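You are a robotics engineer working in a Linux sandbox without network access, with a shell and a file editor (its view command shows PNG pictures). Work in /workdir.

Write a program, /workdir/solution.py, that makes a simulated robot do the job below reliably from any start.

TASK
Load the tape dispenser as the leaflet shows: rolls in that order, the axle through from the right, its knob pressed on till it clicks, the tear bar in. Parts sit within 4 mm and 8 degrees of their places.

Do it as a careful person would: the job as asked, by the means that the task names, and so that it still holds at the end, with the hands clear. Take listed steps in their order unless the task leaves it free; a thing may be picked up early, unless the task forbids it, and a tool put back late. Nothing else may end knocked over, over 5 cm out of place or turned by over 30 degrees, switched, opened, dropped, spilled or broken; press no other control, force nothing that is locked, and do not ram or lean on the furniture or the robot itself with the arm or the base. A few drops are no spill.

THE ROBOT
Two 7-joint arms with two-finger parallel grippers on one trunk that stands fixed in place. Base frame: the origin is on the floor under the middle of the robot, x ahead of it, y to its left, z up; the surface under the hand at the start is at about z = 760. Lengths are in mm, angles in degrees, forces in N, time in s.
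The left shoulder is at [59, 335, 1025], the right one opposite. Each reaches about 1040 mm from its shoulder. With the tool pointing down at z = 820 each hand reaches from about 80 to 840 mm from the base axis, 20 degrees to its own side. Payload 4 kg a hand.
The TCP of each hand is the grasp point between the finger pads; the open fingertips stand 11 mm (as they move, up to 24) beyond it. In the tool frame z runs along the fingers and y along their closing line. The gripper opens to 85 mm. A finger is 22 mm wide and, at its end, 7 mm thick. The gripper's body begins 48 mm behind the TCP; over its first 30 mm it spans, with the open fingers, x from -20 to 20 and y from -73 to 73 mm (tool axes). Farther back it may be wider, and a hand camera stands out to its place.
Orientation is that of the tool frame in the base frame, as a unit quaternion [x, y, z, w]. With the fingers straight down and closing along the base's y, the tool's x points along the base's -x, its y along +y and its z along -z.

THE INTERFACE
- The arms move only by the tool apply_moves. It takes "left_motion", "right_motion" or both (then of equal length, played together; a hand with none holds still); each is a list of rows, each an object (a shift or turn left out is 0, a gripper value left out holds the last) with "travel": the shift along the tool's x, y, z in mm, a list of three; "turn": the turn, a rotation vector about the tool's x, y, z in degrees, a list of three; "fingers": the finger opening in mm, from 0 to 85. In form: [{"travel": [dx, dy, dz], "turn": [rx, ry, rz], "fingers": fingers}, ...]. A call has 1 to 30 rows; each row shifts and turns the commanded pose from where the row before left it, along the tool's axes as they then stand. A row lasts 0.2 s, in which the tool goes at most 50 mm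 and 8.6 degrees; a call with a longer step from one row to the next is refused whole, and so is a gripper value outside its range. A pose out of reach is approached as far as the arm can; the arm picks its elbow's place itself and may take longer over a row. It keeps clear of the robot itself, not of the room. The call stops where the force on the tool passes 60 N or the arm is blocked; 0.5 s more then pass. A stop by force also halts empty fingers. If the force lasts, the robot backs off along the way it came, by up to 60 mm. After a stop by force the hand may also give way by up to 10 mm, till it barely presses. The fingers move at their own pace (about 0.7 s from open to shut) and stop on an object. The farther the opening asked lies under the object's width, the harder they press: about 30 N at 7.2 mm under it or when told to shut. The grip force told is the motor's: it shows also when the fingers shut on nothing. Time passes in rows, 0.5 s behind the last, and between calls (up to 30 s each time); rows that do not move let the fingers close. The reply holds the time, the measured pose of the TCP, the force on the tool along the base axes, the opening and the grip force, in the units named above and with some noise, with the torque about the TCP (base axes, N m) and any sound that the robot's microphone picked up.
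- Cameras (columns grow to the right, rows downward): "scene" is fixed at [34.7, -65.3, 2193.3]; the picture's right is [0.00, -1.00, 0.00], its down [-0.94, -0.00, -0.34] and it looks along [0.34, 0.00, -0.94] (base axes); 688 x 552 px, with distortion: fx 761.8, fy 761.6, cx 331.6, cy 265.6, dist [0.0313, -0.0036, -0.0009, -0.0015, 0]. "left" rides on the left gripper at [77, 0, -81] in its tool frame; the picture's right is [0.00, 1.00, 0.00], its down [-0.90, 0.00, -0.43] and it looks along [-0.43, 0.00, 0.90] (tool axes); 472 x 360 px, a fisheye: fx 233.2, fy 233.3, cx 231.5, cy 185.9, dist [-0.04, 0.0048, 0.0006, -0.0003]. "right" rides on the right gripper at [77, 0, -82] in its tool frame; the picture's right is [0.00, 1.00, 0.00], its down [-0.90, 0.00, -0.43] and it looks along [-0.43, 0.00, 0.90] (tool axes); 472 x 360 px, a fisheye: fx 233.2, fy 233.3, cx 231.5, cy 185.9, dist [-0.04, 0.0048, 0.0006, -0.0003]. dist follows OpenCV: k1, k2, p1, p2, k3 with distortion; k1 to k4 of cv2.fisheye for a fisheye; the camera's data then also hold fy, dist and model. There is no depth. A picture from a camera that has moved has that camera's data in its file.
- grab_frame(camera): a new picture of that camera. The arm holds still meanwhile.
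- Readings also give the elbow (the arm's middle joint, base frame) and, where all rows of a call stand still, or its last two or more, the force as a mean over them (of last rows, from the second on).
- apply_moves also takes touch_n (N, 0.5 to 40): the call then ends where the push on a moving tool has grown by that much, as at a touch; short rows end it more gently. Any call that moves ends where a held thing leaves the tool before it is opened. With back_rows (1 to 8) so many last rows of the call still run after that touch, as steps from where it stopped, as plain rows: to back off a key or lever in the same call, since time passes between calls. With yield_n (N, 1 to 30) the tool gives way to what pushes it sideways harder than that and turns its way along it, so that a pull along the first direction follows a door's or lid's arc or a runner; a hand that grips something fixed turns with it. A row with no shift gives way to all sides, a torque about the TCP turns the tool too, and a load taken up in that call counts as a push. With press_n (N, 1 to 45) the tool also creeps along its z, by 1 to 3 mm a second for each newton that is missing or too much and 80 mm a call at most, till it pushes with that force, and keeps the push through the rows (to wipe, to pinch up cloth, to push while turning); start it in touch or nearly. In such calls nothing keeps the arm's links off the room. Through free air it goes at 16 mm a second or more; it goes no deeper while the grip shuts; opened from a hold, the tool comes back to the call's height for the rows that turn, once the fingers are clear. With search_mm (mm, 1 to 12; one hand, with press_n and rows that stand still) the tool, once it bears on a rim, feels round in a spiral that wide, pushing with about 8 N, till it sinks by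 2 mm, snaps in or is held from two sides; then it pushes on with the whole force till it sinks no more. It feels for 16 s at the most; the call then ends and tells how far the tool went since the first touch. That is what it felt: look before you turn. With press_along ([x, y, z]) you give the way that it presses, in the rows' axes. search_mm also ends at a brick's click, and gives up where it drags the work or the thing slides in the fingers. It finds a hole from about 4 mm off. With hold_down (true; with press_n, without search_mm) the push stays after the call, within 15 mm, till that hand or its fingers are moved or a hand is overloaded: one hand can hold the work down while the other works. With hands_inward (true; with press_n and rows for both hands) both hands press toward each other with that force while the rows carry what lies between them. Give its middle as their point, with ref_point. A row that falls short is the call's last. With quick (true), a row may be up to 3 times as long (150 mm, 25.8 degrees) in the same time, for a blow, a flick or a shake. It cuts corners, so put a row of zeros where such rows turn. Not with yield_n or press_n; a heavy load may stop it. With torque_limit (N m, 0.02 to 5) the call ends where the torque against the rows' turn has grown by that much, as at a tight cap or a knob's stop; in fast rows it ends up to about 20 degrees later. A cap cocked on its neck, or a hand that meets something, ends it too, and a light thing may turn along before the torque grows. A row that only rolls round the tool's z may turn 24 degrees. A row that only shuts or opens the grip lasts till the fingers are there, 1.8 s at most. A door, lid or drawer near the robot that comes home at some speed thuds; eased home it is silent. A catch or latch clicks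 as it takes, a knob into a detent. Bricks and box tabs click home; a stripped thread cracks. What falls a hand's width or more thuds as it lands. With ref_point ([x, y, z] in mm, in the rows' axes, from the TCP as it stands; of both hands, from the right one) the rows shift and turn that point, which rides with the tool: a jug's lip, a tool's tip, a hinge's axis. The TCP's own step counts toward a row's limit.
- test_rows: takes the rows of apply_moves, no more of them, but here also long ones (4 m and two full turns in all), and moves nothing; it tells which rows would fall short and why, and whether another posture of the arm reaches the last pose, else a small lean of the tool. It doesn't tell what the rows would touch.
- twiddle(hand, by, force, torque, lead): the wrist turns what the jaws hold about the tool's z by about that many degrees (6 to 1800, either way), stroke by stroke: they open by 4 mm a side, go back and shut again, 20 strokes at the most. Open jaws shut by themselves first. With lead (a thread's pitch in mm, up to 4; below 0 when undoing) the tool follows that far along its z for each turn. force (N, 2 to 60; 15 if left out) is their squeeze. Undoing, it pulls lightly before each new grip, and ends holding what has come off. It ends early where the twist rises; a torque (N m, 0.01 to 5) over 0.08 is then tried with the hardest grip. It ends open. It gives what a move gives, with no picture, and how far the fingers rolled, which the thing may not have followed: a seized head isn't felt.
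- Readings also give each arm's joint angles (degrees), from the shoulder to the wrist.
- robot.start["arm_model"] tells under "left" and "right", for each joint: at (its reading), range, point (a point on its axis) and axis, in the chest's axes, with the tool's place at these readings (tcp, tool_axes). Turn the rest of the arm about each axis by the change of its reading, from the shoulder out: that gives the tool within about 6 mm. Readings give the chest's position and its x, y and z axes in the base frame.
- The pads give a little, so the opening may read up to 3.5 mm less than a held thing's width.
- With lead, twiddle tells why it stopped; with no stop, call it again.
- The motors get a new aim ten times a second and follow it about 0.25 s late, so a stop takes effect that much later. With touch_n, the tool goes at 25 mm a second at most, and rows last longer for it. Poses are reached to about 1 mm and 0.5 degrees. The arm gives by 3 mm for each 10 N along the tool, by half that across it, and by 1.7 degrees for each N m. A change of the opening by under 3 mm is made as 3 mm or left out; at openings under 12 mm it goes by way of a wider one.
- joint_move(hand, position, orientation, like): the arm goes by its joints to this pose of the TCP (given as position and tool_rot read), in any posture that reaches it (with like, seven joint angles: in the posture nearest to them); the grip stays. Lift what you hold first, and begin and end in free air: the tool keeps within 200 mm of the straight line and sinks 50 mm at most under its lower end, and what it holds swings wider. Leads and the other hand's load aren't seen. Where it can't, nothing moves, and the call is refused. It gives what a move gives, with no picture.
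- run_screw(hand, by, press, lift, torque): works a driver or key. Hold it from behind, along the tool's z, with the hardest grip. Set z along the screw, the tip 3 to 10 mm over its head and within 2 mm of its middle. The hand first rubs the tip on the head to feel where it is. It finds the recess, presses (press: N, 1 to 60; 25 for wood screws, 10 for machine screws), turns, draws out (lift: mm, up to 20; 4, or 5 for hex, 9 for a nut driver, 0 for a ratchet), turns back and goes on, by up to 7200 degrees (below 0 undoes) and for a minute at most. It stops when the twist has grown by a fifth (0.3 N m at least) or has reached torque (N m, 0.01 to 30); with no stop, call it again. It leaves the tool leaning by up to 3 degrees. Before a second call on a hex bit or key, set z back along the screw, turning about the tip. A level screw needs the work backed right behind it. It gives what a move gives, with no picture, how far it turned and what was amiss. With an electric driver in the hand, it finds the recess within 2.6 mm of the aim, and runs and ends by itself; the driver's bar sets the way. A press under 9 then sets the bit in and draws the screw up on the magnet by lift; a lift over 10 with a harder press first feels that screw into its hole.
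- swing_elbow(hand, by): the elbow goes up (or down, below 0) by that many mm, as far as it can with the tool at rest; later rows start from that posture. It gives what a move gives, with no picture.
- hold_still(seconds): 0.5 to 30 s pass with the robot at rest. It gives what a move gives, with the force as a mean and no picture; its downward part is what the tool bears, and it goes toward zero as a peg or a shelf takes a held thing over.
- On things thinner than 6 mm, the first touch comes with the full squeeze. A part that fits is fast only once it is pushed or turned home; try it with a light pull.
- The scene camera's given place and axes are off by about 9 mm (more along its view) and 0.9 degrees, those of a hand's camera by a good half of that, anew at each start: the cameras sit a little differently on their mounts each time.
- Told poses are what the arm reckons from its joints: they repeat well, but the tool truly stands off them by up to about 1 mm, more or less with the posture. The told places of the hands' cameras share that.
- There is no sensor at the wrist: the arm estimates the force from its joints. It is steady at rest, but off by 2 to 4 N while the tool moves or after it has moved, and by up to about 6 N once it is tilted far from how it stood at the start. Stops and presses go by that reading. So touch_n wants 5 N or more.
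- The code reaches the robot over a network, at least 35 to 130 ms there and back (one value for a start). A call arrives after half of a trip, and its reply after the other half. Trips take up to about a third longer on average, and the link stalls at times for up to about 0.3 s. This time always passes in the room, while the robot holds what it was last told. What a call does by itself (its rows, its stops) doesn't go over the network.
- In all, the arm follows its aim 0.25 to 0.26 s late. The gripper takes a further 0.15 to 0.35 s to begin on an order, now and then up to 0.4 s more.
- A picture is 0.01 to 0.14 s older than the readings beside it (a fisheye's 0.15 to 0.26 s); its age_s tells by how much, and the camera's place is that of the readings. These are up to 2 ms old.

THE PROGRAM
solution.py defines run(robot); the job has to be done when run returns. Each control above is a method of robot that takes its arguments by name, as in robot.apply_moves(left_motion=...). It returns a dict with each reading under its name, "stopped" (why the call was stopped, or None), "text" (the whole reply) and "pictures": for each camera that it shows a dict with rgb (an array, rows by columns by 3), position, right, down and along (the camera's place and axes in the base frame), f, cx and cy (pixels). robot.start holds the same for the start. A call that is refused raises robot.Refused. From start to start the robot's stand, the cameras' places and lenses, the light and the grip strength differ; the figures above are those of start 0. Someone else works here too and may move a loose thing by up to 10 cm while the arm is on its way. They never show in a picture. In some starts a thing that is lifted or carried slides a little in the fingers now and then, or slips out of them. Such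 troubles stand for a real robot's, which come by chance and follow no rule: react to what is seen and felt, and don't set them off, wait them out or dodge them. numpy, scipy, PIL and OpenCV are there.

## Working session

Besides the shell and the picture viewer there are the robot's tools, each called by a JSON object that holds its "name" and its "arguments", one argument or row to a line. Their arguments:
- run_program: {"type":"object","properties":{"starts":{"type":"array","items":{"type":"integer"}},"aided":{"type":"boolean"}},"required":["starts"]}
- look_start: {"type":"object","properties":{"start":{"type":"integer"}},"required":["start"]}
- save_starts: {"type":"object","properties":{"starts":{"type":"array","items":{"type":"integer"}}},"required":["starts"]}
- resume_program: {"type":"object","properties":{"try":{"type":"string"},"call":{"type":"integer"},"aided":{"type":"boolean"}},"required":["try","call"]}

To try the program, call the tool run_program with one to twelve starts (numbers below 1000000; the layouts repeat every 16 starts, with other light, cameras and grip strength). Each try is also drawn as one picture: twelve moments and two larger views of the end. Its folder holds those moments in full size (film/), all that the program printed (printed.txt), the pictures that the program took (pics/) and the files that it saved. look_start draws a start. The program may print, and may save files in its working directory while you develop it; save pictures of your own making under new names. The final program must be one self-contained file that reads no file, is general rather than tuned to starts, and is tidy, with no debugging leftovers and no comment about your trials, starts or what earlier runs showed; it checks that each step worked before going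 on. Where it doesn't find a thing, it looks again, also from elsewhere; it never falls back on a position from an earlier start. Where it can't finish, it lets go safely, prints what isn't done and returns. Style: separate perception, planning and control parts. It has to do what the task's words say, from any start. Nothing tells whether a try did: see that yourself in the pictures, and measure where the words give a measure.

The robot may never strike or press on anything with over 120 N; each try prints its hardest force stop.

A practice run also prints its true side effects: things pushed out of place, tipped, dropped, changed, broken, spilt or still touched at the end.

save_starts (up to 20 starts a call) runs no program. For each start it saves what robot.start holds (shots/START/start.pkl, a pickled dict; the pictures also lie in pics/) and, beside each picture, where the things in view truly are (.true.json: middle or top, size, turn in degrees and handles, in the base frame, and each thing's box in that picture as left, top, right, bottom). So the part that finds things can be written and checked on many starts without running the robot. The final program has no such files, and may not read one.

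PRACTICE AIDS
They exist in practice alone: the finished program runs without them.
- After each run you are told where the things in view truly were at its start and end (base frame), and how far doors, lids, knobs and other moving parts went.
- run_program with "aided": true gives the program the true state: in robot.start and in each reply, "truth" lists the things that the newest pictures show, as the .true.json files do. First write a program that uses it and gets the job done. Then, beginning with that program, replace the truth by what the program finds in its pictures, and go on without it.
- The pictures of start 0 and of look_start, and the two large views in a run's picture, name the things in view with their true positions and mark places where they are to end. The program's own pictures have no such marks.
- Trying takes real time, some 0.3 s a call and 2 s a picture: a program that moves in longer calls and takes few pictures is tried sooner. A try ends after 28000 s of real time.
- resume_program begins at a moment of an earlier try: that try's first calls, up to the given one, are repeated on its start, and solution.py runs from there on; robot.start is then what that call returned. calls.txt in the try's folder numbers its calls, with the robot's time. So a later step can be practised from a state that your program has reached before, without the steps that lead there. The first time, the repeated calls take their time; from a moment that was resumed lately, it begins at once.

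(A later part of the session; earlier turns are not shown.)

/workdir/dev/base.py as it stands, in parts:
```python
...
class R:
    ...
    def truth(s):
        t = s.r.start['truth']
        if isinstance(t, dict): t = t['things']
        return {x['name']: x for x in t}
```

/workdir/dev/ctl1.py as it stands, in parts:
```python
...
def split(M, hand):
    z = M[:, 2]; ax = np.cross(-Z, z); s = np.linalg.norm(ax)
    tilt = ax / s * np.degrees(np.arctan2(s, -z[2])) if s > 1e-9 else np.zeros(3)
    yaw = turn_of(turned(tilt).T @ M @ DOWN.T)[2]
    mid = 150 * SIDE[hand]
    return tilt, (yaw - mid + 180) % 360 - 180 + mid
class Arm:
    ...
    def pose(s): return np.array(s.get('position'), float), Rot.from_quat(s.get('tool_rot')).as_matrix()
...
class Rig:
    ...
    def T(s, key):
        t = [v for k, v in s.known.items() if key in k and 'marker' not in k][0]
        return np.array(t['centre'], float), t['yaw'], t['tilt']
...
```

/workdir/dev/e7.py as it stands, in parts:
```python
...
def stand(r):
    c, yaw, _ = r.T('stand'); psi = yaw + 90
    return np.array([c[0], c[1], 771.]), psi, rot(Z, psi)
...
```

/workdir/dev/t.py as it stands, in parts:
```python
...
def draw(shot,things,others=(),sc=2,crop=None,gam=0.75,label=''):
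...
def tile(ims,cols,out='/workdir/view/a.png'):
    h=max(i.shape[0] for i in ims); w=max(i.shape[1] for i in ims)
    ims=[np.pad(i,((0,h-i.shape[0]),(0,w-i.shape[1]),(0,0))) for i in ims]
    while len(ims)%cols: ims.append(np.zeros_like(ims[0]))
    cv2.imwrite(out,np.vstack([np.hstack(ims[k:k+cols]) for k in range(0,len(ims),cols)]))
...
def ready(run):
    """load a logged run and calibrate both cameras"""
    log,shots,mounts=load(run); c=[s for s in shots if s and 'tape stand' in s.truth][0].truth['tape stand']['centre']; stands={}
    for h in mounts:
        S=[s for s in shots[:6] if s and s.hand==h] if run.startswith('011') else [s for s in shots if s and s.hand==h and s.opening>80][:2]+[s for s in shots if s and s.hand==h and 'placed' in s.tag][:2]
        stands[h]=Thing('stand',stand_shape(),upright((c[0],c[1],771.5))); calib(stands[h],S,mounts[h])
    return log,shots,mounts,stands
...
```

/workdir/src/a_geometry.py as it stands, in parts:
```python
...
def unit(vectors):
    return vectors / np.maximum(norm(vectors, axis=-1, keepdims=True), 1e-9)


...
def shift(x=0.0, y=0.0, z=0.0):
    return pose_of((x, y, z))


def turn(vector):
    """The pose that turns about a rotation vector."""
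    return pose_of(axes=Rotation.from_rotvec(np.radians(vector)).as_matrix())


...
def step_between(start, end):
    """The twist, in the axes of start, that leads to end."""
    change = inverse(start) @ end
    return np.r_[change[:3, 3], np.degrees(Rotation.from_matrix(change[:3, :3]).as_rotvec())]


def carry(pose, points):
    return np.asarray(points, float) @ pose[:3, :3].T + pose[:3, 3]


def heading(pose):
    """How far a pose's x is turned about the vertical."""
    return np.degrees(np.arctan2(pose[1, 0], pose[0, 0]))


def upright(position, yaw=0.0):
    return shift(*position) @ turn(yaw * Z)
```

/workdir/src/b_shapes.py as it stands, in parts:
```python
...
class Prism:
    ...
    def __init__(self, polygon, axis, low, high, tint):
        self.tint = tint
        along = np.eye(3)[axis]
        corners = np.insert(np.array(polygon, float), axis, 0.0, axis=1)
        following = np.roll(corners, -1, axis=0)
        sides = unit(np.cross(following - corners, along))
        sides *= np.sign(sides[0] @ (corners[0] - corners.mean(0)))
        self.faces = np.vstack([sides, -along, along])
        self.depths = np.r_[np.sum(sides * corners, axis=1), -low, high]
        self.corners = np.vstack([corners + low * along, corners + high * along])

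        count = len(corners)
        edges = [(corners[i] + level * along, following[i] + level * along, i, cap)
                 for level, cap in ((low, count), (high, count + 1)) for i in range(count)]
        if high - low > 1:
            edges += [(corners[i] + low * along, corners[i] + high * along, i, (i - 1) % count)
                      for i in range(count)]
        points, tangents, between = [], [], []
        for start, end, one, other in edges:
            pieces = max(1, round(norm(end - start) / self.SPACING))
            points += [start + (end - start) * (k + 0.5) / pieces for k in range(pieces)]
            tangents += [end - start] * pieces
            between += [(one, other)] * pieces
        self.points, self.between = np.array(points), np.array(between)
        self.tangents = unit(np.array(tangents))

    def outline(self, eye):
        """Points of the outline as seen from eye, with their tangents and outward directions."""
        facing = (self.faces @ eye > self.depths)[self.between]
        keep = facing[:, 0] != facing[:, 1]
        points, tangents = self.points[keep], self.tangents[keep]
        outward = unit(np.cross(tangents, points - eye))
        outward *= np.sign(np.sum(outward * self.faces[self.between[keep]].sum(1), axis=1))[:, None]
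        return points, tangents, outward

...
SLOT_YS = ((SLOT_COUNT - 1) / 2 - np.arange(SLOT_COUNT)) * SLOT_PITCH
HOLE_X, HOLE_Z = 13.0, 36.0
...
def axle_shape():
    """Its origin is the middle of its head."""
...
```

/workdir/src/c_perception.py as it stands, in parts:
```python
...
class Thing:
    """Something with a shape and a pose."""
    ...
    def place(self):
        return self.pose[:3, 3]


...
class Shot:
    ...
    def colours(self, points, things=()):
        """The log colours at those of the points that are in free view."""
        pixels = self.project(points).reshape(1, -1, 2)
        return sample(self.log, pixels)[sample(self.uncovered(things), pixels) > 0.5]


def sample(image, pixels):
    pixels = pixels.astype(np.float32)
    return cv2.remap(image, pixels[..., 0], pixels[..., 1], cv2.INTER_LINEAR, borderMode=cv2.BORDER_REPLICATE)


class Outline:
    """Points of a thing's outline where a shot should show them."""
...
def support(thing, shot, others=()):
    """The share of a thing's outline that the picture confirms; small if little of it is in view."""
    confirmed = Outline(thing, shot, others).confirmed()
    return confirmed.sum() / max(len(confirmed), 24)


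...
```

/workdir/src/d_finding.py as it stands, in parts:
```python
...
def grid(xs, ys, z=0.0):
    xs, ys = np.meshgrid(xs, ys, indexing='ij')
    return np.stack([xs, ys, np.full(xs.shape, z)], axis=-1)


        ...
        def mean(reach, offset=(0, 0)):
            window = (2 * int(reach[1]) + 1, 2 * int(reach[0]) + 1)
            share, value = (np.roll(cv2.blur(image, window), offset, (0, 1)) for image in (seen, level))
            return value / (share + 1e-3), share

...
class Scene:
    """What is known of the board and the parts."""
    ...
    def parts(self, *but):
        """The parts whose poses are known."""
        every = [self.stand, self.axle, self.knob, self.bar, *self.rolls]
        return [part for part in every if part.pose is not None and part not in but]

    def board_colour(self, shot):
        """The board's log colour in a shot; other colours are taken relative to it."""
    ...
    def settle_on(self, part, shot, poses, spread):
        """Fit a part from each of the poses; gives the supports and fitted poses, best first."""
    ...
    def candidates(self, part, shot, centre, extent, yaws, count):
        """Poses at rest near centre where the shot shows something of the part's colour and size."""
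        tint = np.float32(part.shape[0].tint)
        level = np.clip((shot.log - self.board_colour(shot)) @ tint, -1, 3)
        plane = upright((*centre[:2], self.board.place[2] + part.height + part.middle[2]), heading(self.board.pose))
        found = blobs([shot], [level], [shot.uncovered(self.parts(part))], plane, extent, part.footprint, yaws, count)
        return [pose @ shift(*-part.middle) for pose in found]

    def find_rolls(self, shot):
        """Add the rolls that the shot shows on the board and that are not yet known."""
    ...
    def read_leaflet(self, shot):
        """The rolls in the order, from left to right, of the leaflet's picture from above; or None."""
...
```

View /workdir/view/a.png

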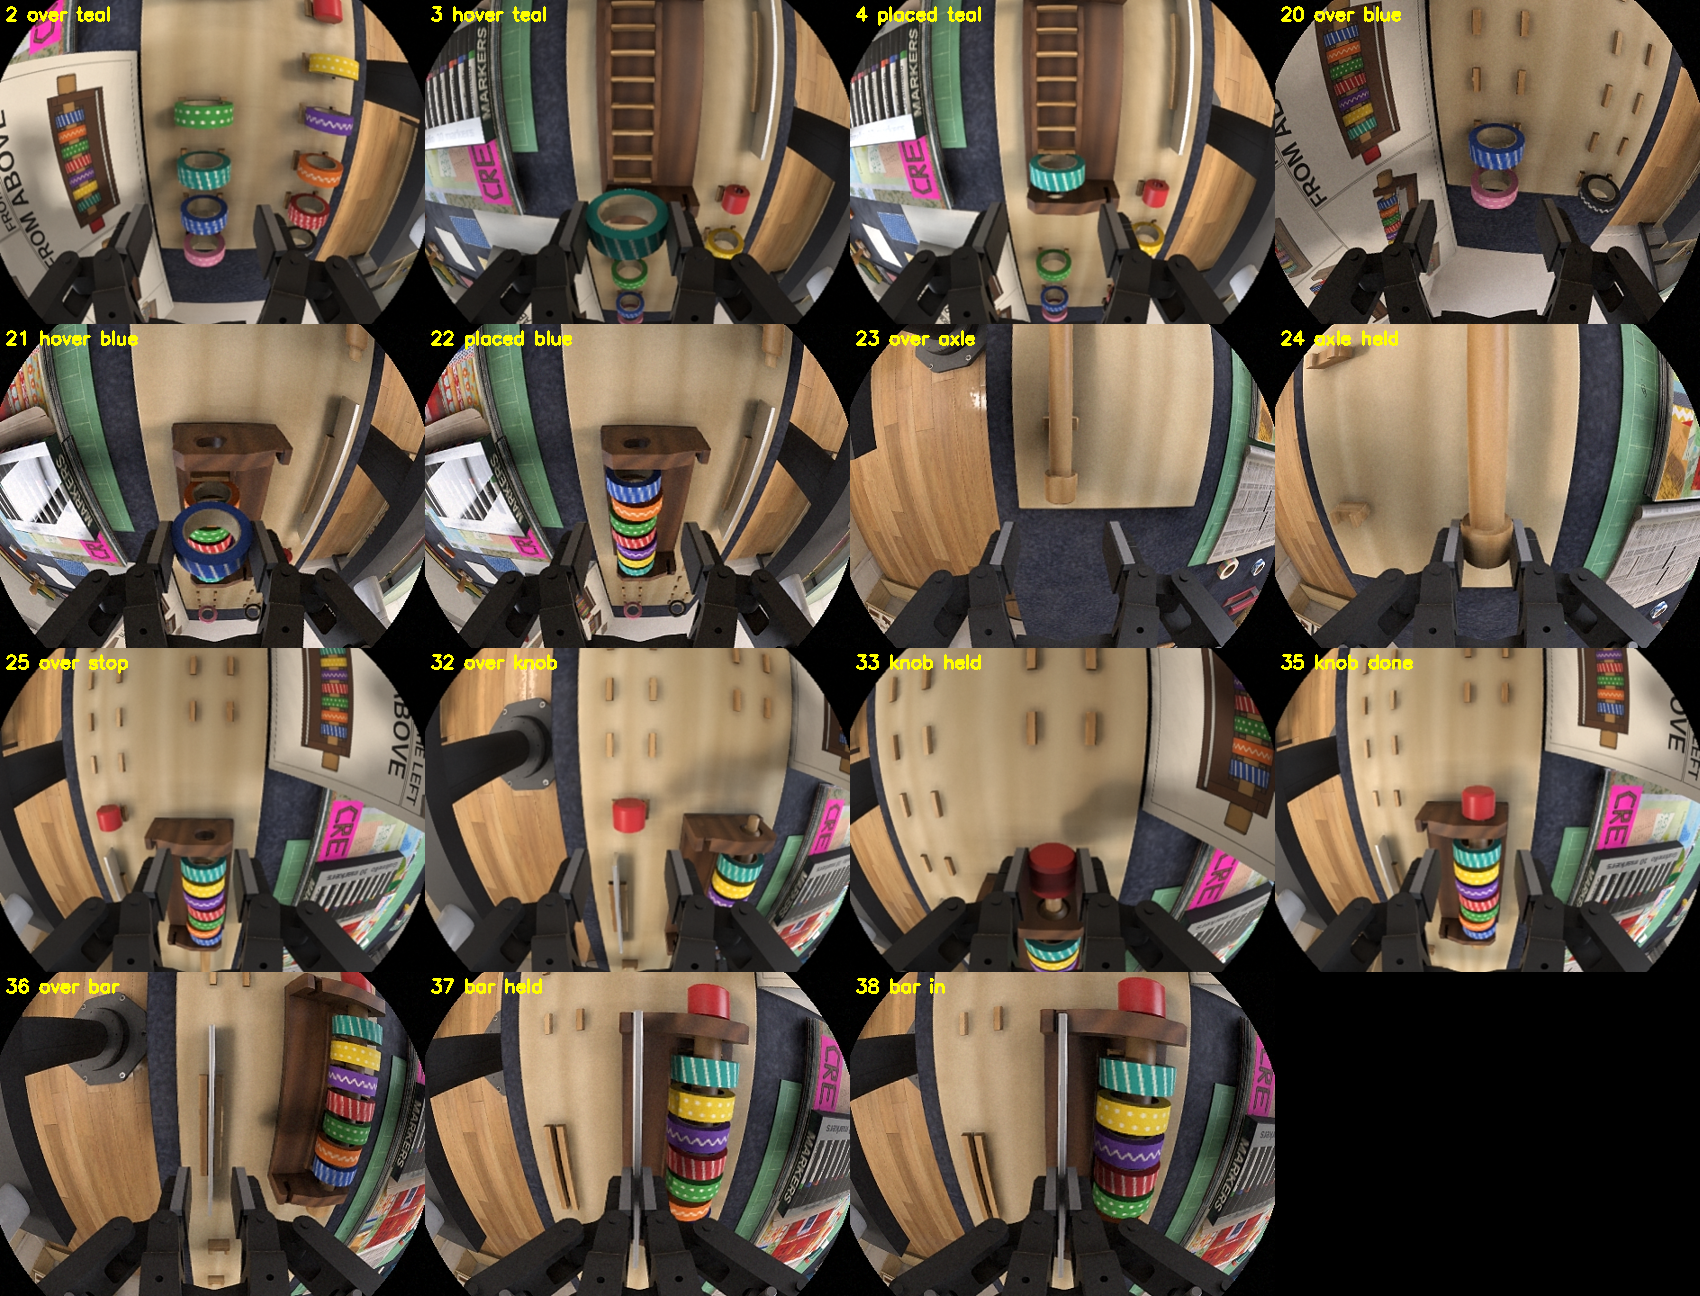

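```bash
cd /workdir && python3 - <<'E'
import re
p='src/b_shapes.py'; s=open(p).read()
s=s.replace("""        if high - low > 1:
            edges +=""","""        self.flat = high - low < 1
        if not self.flat:
            edges +=""")
s=s.replace("""        keep = facing[:, 0] != facing[:, 1]
""","""        keep = facing[:, 0] != facing[:, 1]
        if self.flat:
            keep &= np.abs(unit(self.points - eye) @ self.faces[-1]) > 0.35
""")
open(p,'w').write(s)
E
cat > dev/t11.py <<'E'
exec(open('/workdir/dev/t.py').read())
import io,contextlib
ims=[]; E={'over':[],'held':[],'placed':[],'st_h':[],'st_p':[]}
for k in (2,3,5,6,7,8):
    log,shots,mounts,stands=ready(f'011_start{k}'); T={}
    for s in shots[:6]: T.update(s.truth)
    sc=Scene(); sc.stand.pose=stands['left'].pose; b=T['tape project board']['centre']; sc.board.pose=upright((b[0],b[1],sc.stand.place[2]))
    def name(p): return min(T,key=lambda n:norm(np.array(T[n]['centre'])-p)).split()[0]
    f=io.StringIO()
    with contextlib.redirect_stdout(f): sc.find_rolls(shots[0])
    print(k,'q',[l.split(']')[1].split()[0] for l in f.getvalue().splitlines()])
    R={name(r.place):r for r in sc.rolls}; print(list(R))
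    for g,q,ch,gaps in sc.read_leaflet(shots[0])[:1]:
        srt=np.sort(gaps,1); print('  ',round(g,2),round(q,2),[name(sc.rolls[c].place) for c in ch],srt[:,0],srt[:,1])
    slot=0
    for s in shots[6:27]:
        kind,col=s.tag.split()
        if col not in R: continue
        r=R[col]; tr=np.array(s.truth[col+' tape roll']['centre'],float)
        if kind=='over':
            fit({r:(8,8,0,0,0,10)},[(r,s)],sc.parts()); E['over'].append([*(r.place-tr),heading(r.pose),support(r,s,sc.parts())])
        if kind=='hover':
            nom=s.gripper.pose@shift(z=16)@inverse(turn(90*Z)@turn(180*Y)); r.pose=nom
            fit({r:(0,5,5,8,0,0)},[(r,s)]); d=step_between(nom,r.pose); E['held'].append([*d[1:4],*(inverse(nom)@np.r_[tr,1])[1:3],support(r,s)])
            fit({sc.stand:(4,4,0,0,0,2)},[(sc.stand,s)],sc.parts()); E['st_h'].append([*(sc.stand.place-T['tape stand']['centre'])[:2],heading(sc.stand.pose),support(sc.stand,s,sc.parts())])
            if k in (2,8) and col in('teal','purple','blue'): ims.append(draw(s,[r,sc.stand],sc.parts(),crop=(400,600),sc=1.7))
        if kind=='placed':
            i=np.argmin(np.abs(SLOT_YS-(tr[1]-sc.stand.place[1]))); r.pose=sc.stand.pose@shift(HOLE_X,SLOT_YS[i],36.5)
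            fit({sc.stand:(4,4,0,0,0,2)},[(sc.stand,s)],sc.parts()); E['st_p'].append([*(sc.stand.place-T['tape stand']['centre'])[:2],heading(sc.stand.pose),support(sc.stand,s,sc.parts())])
            fit({r:(4,4,0,0,0,4)},[(r,s)],sc.parts()); E['placed'].append([*(r.place-tr),heading(r.pose),support(r,s,sc.parts())])
            if k in (2,8) and col in('teal','purple','blue'): ims.append(draw(s,[r,sc.stand],sc.parts(),crop=(400,600),sc=1.7))
for n,e in E.items():
    e=np.array(e); print(n,len(e),'mean',e.mean(0),'sd',e.std(0),'min',e.min(0),'max',e.max(0))
tile(ims[:8],4)
E
python3 dev/t11.py
```

```text
2 q ['0.87', '0.7', '0.19', '0.77', '0.89', '0.7', '0.7', '0.7', '0.65', '0.54', '0.27', '0.29', '0.33']
['purple', 'yellow', 'red', 'black', 'orange', 'teal', 'green', 'blue', 'pink']
   0.37 0.81 ['teal', 'yellow', 'purple', 'red', 'green', 'orange', 'blue'] [0.23 0.12 0.37 0.08 0.07 0.08 0.1 ] [0.74 0.31 0.93 0.22 0.76 0.23 0.77]
3 q ['0.86', '0.22', '0.8', '0.66', '0.78', '0.86', '0.74', '0.72', '0.61', '0.46', '0.26', '0.27', '0.27']
['purple', 'yellow', 'red', 'orange', 'black', 'green', 'blue', 'teal']
   0.31 0.87 ['teal', 'yellow', 'purple', 'red', 'green', 'orange', 'blue'] [0.28 0.14 0.31 0.1  0.07 0.1  0.14] [0.73 0.32 0.91 0.45 0.8  0.41 0.77]
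5 q ['0.86', '0.85', '0.22', '0.77', '0.71', '0.71', '0.86', '0.8', '0.74', '0.61', '0.28', '0.33', '0.37']
['purple', 'yellow', 'orange', 'red', 'teal', 'black', 'green', 'blue', 'pink']
   0.29 0.87 ['teal', 'yellow', 'purple', 'red', 'green', 'orange', 'blue'] [0.26 0.12 0.29 0.09 0.1  0.16 0.14] [0.73 0.28 0.74 0.31 0.86 0.44 0.74]
6 q ['0.89', '0.83', '0.21', '0.73', '0.77', '0.87', '0.69', '0.68', '0.56', '0.54', '0.27', '0.29', '0.23', '0.32']
['purple', 'yellow', 'orange', 'red', 'black', 'green', 'blue', 'teal', 'pink']
   0.43 0.86 ['teal', 'yellow', 'purple', 'red', 'green', 'orange', 'blue'] [0.38 0.14 0.43 0.02 0.05 0.06 0.16] [0.64 0.31 0.86 0.12 0.77 0.35 0.75]
7 q ['0.86', '0.22', '0.67', '0.68', '0.86', '0.59', '0.63', '0.41', '0.31', '0.3', '0.59', '0.46', '0.56', '0.53']
['purple', 'yellow', 'red', 'black', 'orange', 'blue', 'green', 'pink', 'teal']
   0.33 0.83 ['teal', 'yellow', 'purple', 'red', 'green', 'orange', 'blue'] [0.08 0.11 0.33 0.1  0.12 0.1  0.06] [0.85 0.3  0.86 0.15 0.73 0.36 0.72]
8 q ['0.74', '0.78', '0.67', '0.26', '0.64', '0.86', '0.66', '0.71', '0.71', '0.63', '0.25', '0.2', '0.38', '0.17']
['yellow', 'purple', 'orange', 'red', 'black', 'teal', 'green', 'blue']
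   0.36 0.86 ['teal', 'yellow', 'purple', 'red', 'green', 'orange', 'blue'] [0.36 0.11 0.29 0.13 0.1  0.14 0.18] [0.62 0.28 0.67 0.47 0.85 0.43 0.41]
over 42 mean [ 2.01 -1.91 -0.14 -0.07  0.81] sd [10.8  10.61  0.79  0.81  0.08] min [ -1.09 -69.63  -1.31  -4.55   0.47] max [71.08  2.28  0.69  1.05  0.9 ]
held 42 mean [ 0.02 -0.12 -0.59 -0.21 -0.31  0.77] sd [0.81 0.49 2.45 0.51 0.51 0.06] min [ -1.48  -1.55 -13.13  -1.25  -1.2    0.62] max [1.7  1.01 1.24 1.05 1.5  0.86]
placed 42 mean [0.57 0.03 0.31 0.09 0.53] sd [0.76 1.44 1.02 0.96 0.07] min [-0.79 -6.64 -1.31 -4.63  0.3 ] max [3.98 2.37 1.69 1.68 0.66]
st_h 42 mean [-0.1   0.21 -0.02  0.75] sd [0.38 0.74 0.16 0.07] min [-1.01 -0.91 -0.4   0.58] max [0.88 1.75 0.36 0.85]
st_p 42 mean [-0.02 -0.06 -0.05  0.76] sd [0.32 0.75 0.14 0.07] min [-1.04 -1.23 -0.44  0.62] max [0.66 1.42 0.26 0.89]
```

View /workdir/view/a.png

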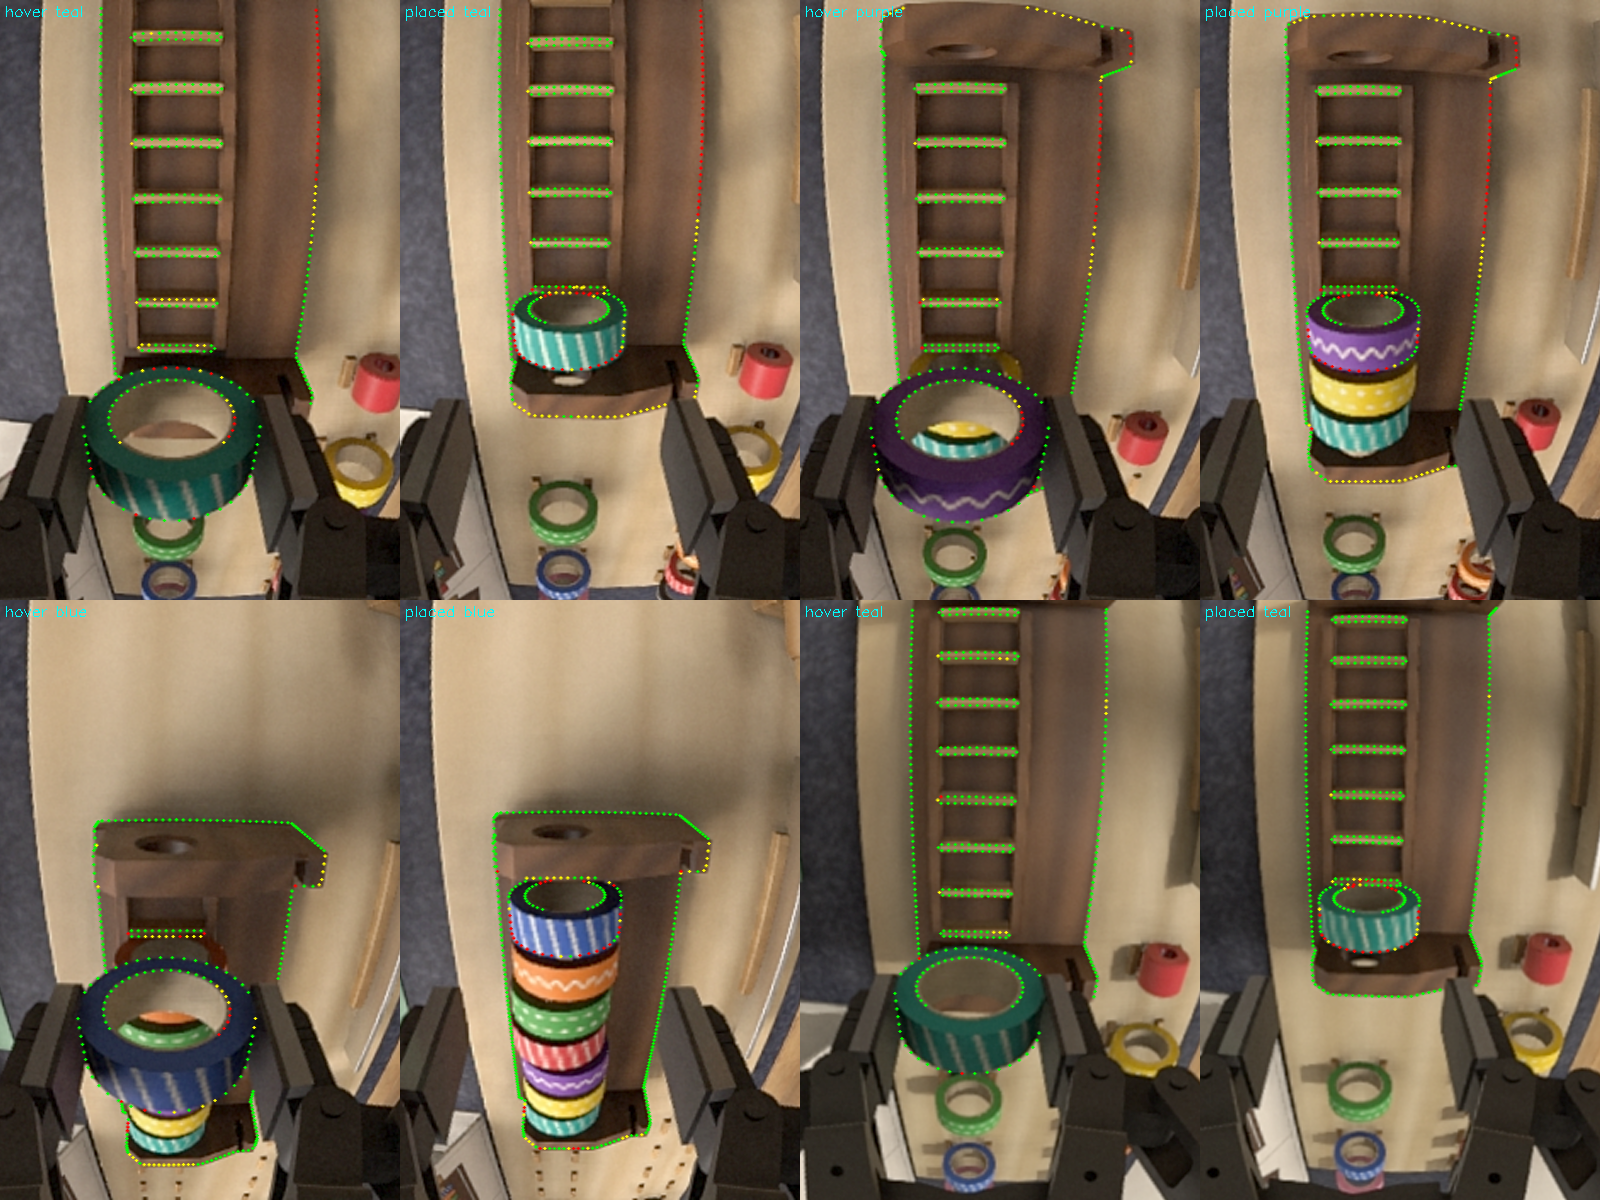

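```bash
cd /workdir && grep -n "MOVED\|CHANGED\|SLID" runs/011_start[2-7]/printed.txt | cut -c1-200
```

```text
runs/011_start2/printed.txt:15:  SLID wooden axle [ -55.49 -107.71    3.99] 0.0 90 w 0.0 111.1
runs/011_start3/printed.txt:15:  SLID wooden axle [ -55.67 -106.7    11.58] 0.0 90 w 0.0 106.5
runs/011_start4/printed.txt:8:  SLID teal tape [-241.31  163.73   59.11] 0.0 90 w 60.5 14.2
runs/011_start5/printed.txt:15:  SLID wooden axle [ -56.06 -107.23   10.86] 0.0 90 w 0.0 118.0
runs/011_start6/printed.txt:15:  SLID wooden axle [ -56.07 -107.6    11.34] 0.0 90 w 0.0 106.4
runs/011_start7/printed.txt:15:  SLID wooden axle [ -54.84 -107.64   11.02] 0.0 90 w 0.0 99.1
```

```bash
cd /workdir && cat > dev/t12.py <<'E'
exec(open('/workdir/dev/t.py').read())
import io,contextlib
for k in (1,4,7,8):
    log,shots,mounts,stands=ready(f'011_start{k}'); T={}
    for s in shots[:6]: T.update(s.truth)
    sc=Scene(); sc.stand.pose=stands['left'].pose; b=T['tape project board']['centre']; sc.board.pose=upright((b[0],b[1],sc.stand.place[2]))
    s=shots[0]
    P=sc.candidates(sc.knob,s,sc.board.place,(105,400),[0],4); sc.knob.pose=sc.settle_on(sc.knob,s,P,(8,8,0,0,0,15))[0][1]
    print(k,b, 'stand colour',np.median(shots[4].colours(carry(sc.stand.pose,grid(np.arange(-35,-10,3),np.arange(-70,70,5),13))),0)-sc.board_colour(shots[4]))
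    sc.find_rolls(s)
E
python3 dev/t12.py
```

```text
1 [525.0, -80.0, 776.0] stand colour [-0.6  -0.82 -0.85]
   cand [464.38 147.32 794.26] 0.87 [-0.43 -0.75  0.25]
   cand [464.97  99.1  794.26] 0.8 [ 0.16  0.12 -0.62]
   cand [464.13 242.38 794.26] 0.72 [-0.05 -0.72 -0.52]
   cand [464.22 194.75 794.26] 0.71 [ 0.09 -0.39 -0.83]
   cand [463.71 290.27 794.26] 0.86 [-1.09 -1.02 -0.79]
   cand [574.63 147.46 794.26] 0.66 [-0.97 -0.31 -0.76]
   cand [573.41 242.67 794.26] 0.62 [-1.04 -0.72  0.  ]
   cand [574.38 195.91 794.26] 0.62 [-1.15 -0.32 -0.2 ]
   cand [566.7  288.36 794.26] 0.5 [-0.44 -0.76 -0.5 ]
   cand [576.66 319.7  794.26] 0.22 [-1.62 -1.48 -1.1 ]
   cand [638.45  83.33 794.26] 0.6 [-1.3  -1.2  -0.87]
   cand [463.79 -16.04 794.26] 0.34 [-0.25 -0.26 -0.33]
4 [675.0, -80.0, 776.0] stand colour [-0.7  -0.91 -0.96]
   cand [612.99  96.66 792.73] 0.82 [ 0.25  0.22 -0.76]
   cand [612.74 145.29 792.73] 0.85 [-0.46 -0.76  0.26]
   cand [612.86 193.15 792.73] 0.8 [ 0.22 -0.29 -0.84]
   cand [612.68 241.53 792.73] 0.68 [ 0.04 -0.75 -0.53]
   cand [612.6  289.83 792.73] 0.88 [-1.25 -1.14 -0.88]
   cand [722.02 145.57 792.73] 0.75 [-0.79 -0.11 -0.57]
   cand [721.08 193.69 792.73] 0.67 [-0.88 -0.01  0.11]
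   cand [721.12 241.15 792.73] 0.72 [-0.77 -0.38  0.29]
   cand [783.57  82.83 792.73] 0.56 [-1.27 -1.15 -0.79]
   cand [725.54 316.7  792.73] 0.3 [-1.41 -1.27 -0.88]
   cand [715.78 285.87 792.73] 0.53 [-0.37 -0.64 -0.44]
   cand [755.44 -84.51 792.73] 0.25 [-1.21 -1.   -0.7 ]
   cand [ 754.64 -122.97  792.73] 0.29 [-1.25 -1.06 -0.72]
   cand [754.45 -41.65 792.73] 0.43 [-1.13 -0.95 -0.74]
7 [525.0, -80.0, 776.0] stand colour [-0.51 -0.7  -0.74]
   cand [464.33 146.97 794.64] 0.86 [-0.7  -0.93 -0.12]
   cand [464.74  98.7  794.64] 0.67 [-0.17 -0.2  -0.93]
   cand [464.73 242.27 794.64] 0.68 [-0.31 -0.83 -0.67]
   cand [464.85 290.15 794.64] 0.86 [-1.08 -1.01 -0.86]
   cand [464.96 194.61 794.64] 0.59 [-0.21 -0.59 -0.91]
   cand [567.75 240.67 794.64] 0.63 [-1.12 -0.92 -0.35]
   cand [587.29 146.01 794.64] 0.4 [-1.06 -0.5  -0.91]
   cand [593.22 244.01 794.64] 0.32 [-0.96 -0.73 -0.08]
   cand [631.87 209.34 794.64] 0.3 [-1.13 -1.1  -1.02]
   cand [567.6  148.3  794.64] 0.59 [-1.19 -0.64 -1.14]
   cand [590.31 193.2  794.64] 0.46 [-1.21 -0.46 -0.38]
   cand [568.06 287.43 794.64] 0.56 [-0.38 -0.72 -0.51]
   cand [ 605.79 -106.12  794.64] 0.26 [-1.19 -0.96 -0.78]
   cand [631.26 173.53 794.64] 0.24 [-1.13 -1.07 -0.96]
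8 [675.0, -230.0, 776.0] stand colour [-0.68 -0.89 -0.94]
   cand [613.33 -74.81 792.69] 0.24 [-0.57 -1.26 -1.23]
   cand [613.16  -4.85 792.69] 0.78 [-0.45 -0.78  0.24]
   cand [613.07  42.99 792.69] 0.67 [ 0.23 -0.31 -0.91]
   cand [613.34  91.07 792.69] 0.64 [ 0.03 -0.81 -0.56]
   cand [613.11 -50.92 792.69] 0.5 [ 0.07  0.03 -1.03]
   cand [613.1  139.37 792.69] 0.86 [-1.22 -1.15 -0.91]
   cand [722.16  43.02 792.69] 0.66 [-0.86 -0.01  0.17]
   cand [722.51  -5.05 792.69] 0.71 [-0.77 -0.08 -0.47]
   cand [723.08  90.72 792.69] 0.71 [-0.82 -0.44  0.31]
   cand [786.07 -67.78 792.69] 0.63 [-1.35 -1.21 -0.79]
   cand [726.98 160.78 792.69] 0.24 [-1.3  -1.16 -0.76]
   cand [ 790.17 -177.65  792.69] 0.22 [-1.31 -1.17 -0.79]
   cand [ 754.08 -191.75  792.69] 0.38 [-1.02 -1.19 -1.02]
   cand [ 623.38 -157.41  792.69] 0.18 [-0.29 -0.3  -0.28]
```

```bash
cd /workdir && cat > dev/t13.py <<'E'
exec(open('/workdir/dev/t.py').read())
ims=[]
for run in ['008_start0']+[f'011_start{k}' for k in (2,3,5,6,7,8)]:
    log,shots,mounts,stands=ready(run)
    for s in shots:
        if s is None or s.hand!='right' or not (s.tag in('over axle','cal2') or s.tag=='axle held' and run[-1]=='0') or 'wooden axle' not in s.truth: continue
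        a=Thing('axle',axle_shape(),upright(np.array(s.truth['wooden axle']['centre'])-[0,101.5,0]))
        fit({a:(4,6,2,0,0,1.5)},[(a,s)]); o=Outline(a,s)
        if len(o.points)<20: continue
        prof=np.array([np.median(sample(s.log,(o.pixels+k*unit(o.across))[None])[0]-sample(s.log,(o.pixels+4*unit(o.across))[None])[0],0) for k in (-6,-2,2)])
        print(run,s.tag,round(support(a,s),2),a.place+[0,101.5,0]-s.truth['wooden axle']['centre'],round(heading(a.pose),2),prof.ravel())
        if run[-1] in '057': ims.append(draw(s,[a],sc=1.5))
tile(ims[:6],3)
E
python3 dev/t13.py
```

```text
008_start0 over axle 0.5 [ 1.09  0.08 -0.03] 0.42 [ 0.27  0.17  0.04  0.19  0.05 -0.11  0.   -0.01 -0.02]
008_start0 axle held 0.79 [ 0.16 -0.86 -1.75] 0.34 [ 0.   -0.13 -0.37 -0.05 -0.16 -0.33  0.01 -0.   -0.01]
011_start2 cal2 0.53 [ 0.61  1.3  -1.07] 0.11 [ 0.3   0.22  0.1   0.22  0.13 -0.01  0.   -0.01 -0.02]
011_start2 over axle 0.59 [ 1.38  0.79 -1.17] 0.39 [ 0.23  0.11 -0.03  0.12  0.04 -0.09  0.01  0.   -0.01]
011_start3 cal2 0.52 [ 1.01  0.6  -1.51] 0.15 [ 0.26  0.19  0.08  0.18  0.08 -0.03  0.   -0.01 -0.02]
011_start3 over axle 0.52 [1.87 1.34 0.47] 0.61 [ 0.36  0.31  0.24  0.18  0.07 -0.04  0.   -0.   -0.01]
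011_start5 cal2 0.56 [ 0.28  0.21 -2.05] 0.07 [ 0.18  0.08 -0.03  0.1  -0.01 -0.13 -0.   -0.01 -0.01]
011_start5 over axle 0.46 [ 1.9   0.75 -0.72] 0.72 [ 0.31  0.25  0.23  0.19  0.08 -0.03 -0.   -0.01 -0.02]
011_start6 cal2 0.6 [-2.32 -0.18 -2.28] -0.29 [ 0.21  0.13  0.03  0.16  0.06 -0.07  0.   -0.01 -0.02]
011_start6 over axle 0.56 [ 1.1   0.26 -1.77] 0.04 [ 0.29  0.21  0.15  0.2   0.1  -0.01  0.   -0.01 -0.01]
011_start7 cal2 0.52 [ 1.2  -0.1  -1.32] 0.26 [ 0.29  0.24  0.15  0.14  0.11  0.01  0.   -0.   -0.01]
011_start7 over axle 0.56 [ 1.19 -0.41  0.21] 0.36 [ 0.22  0.13 -0.01  0.08 -0.02 -0.1   0.01  0.    0.  ]
011_start8 cal2 0.52 [-0.62 -0.77 -2.67] 0.04 [ 0.18  0.08 -0.01  0.13  0.06 -0.05  0.   -0.   -0.02]
011_start8 over axle 0.52 [ 0.93  0.64 -1.  ] 0.97 [ 0.24  0.16  0.08  0.14  0.05 -0.08 -0.   -0.01 -0.02]
```

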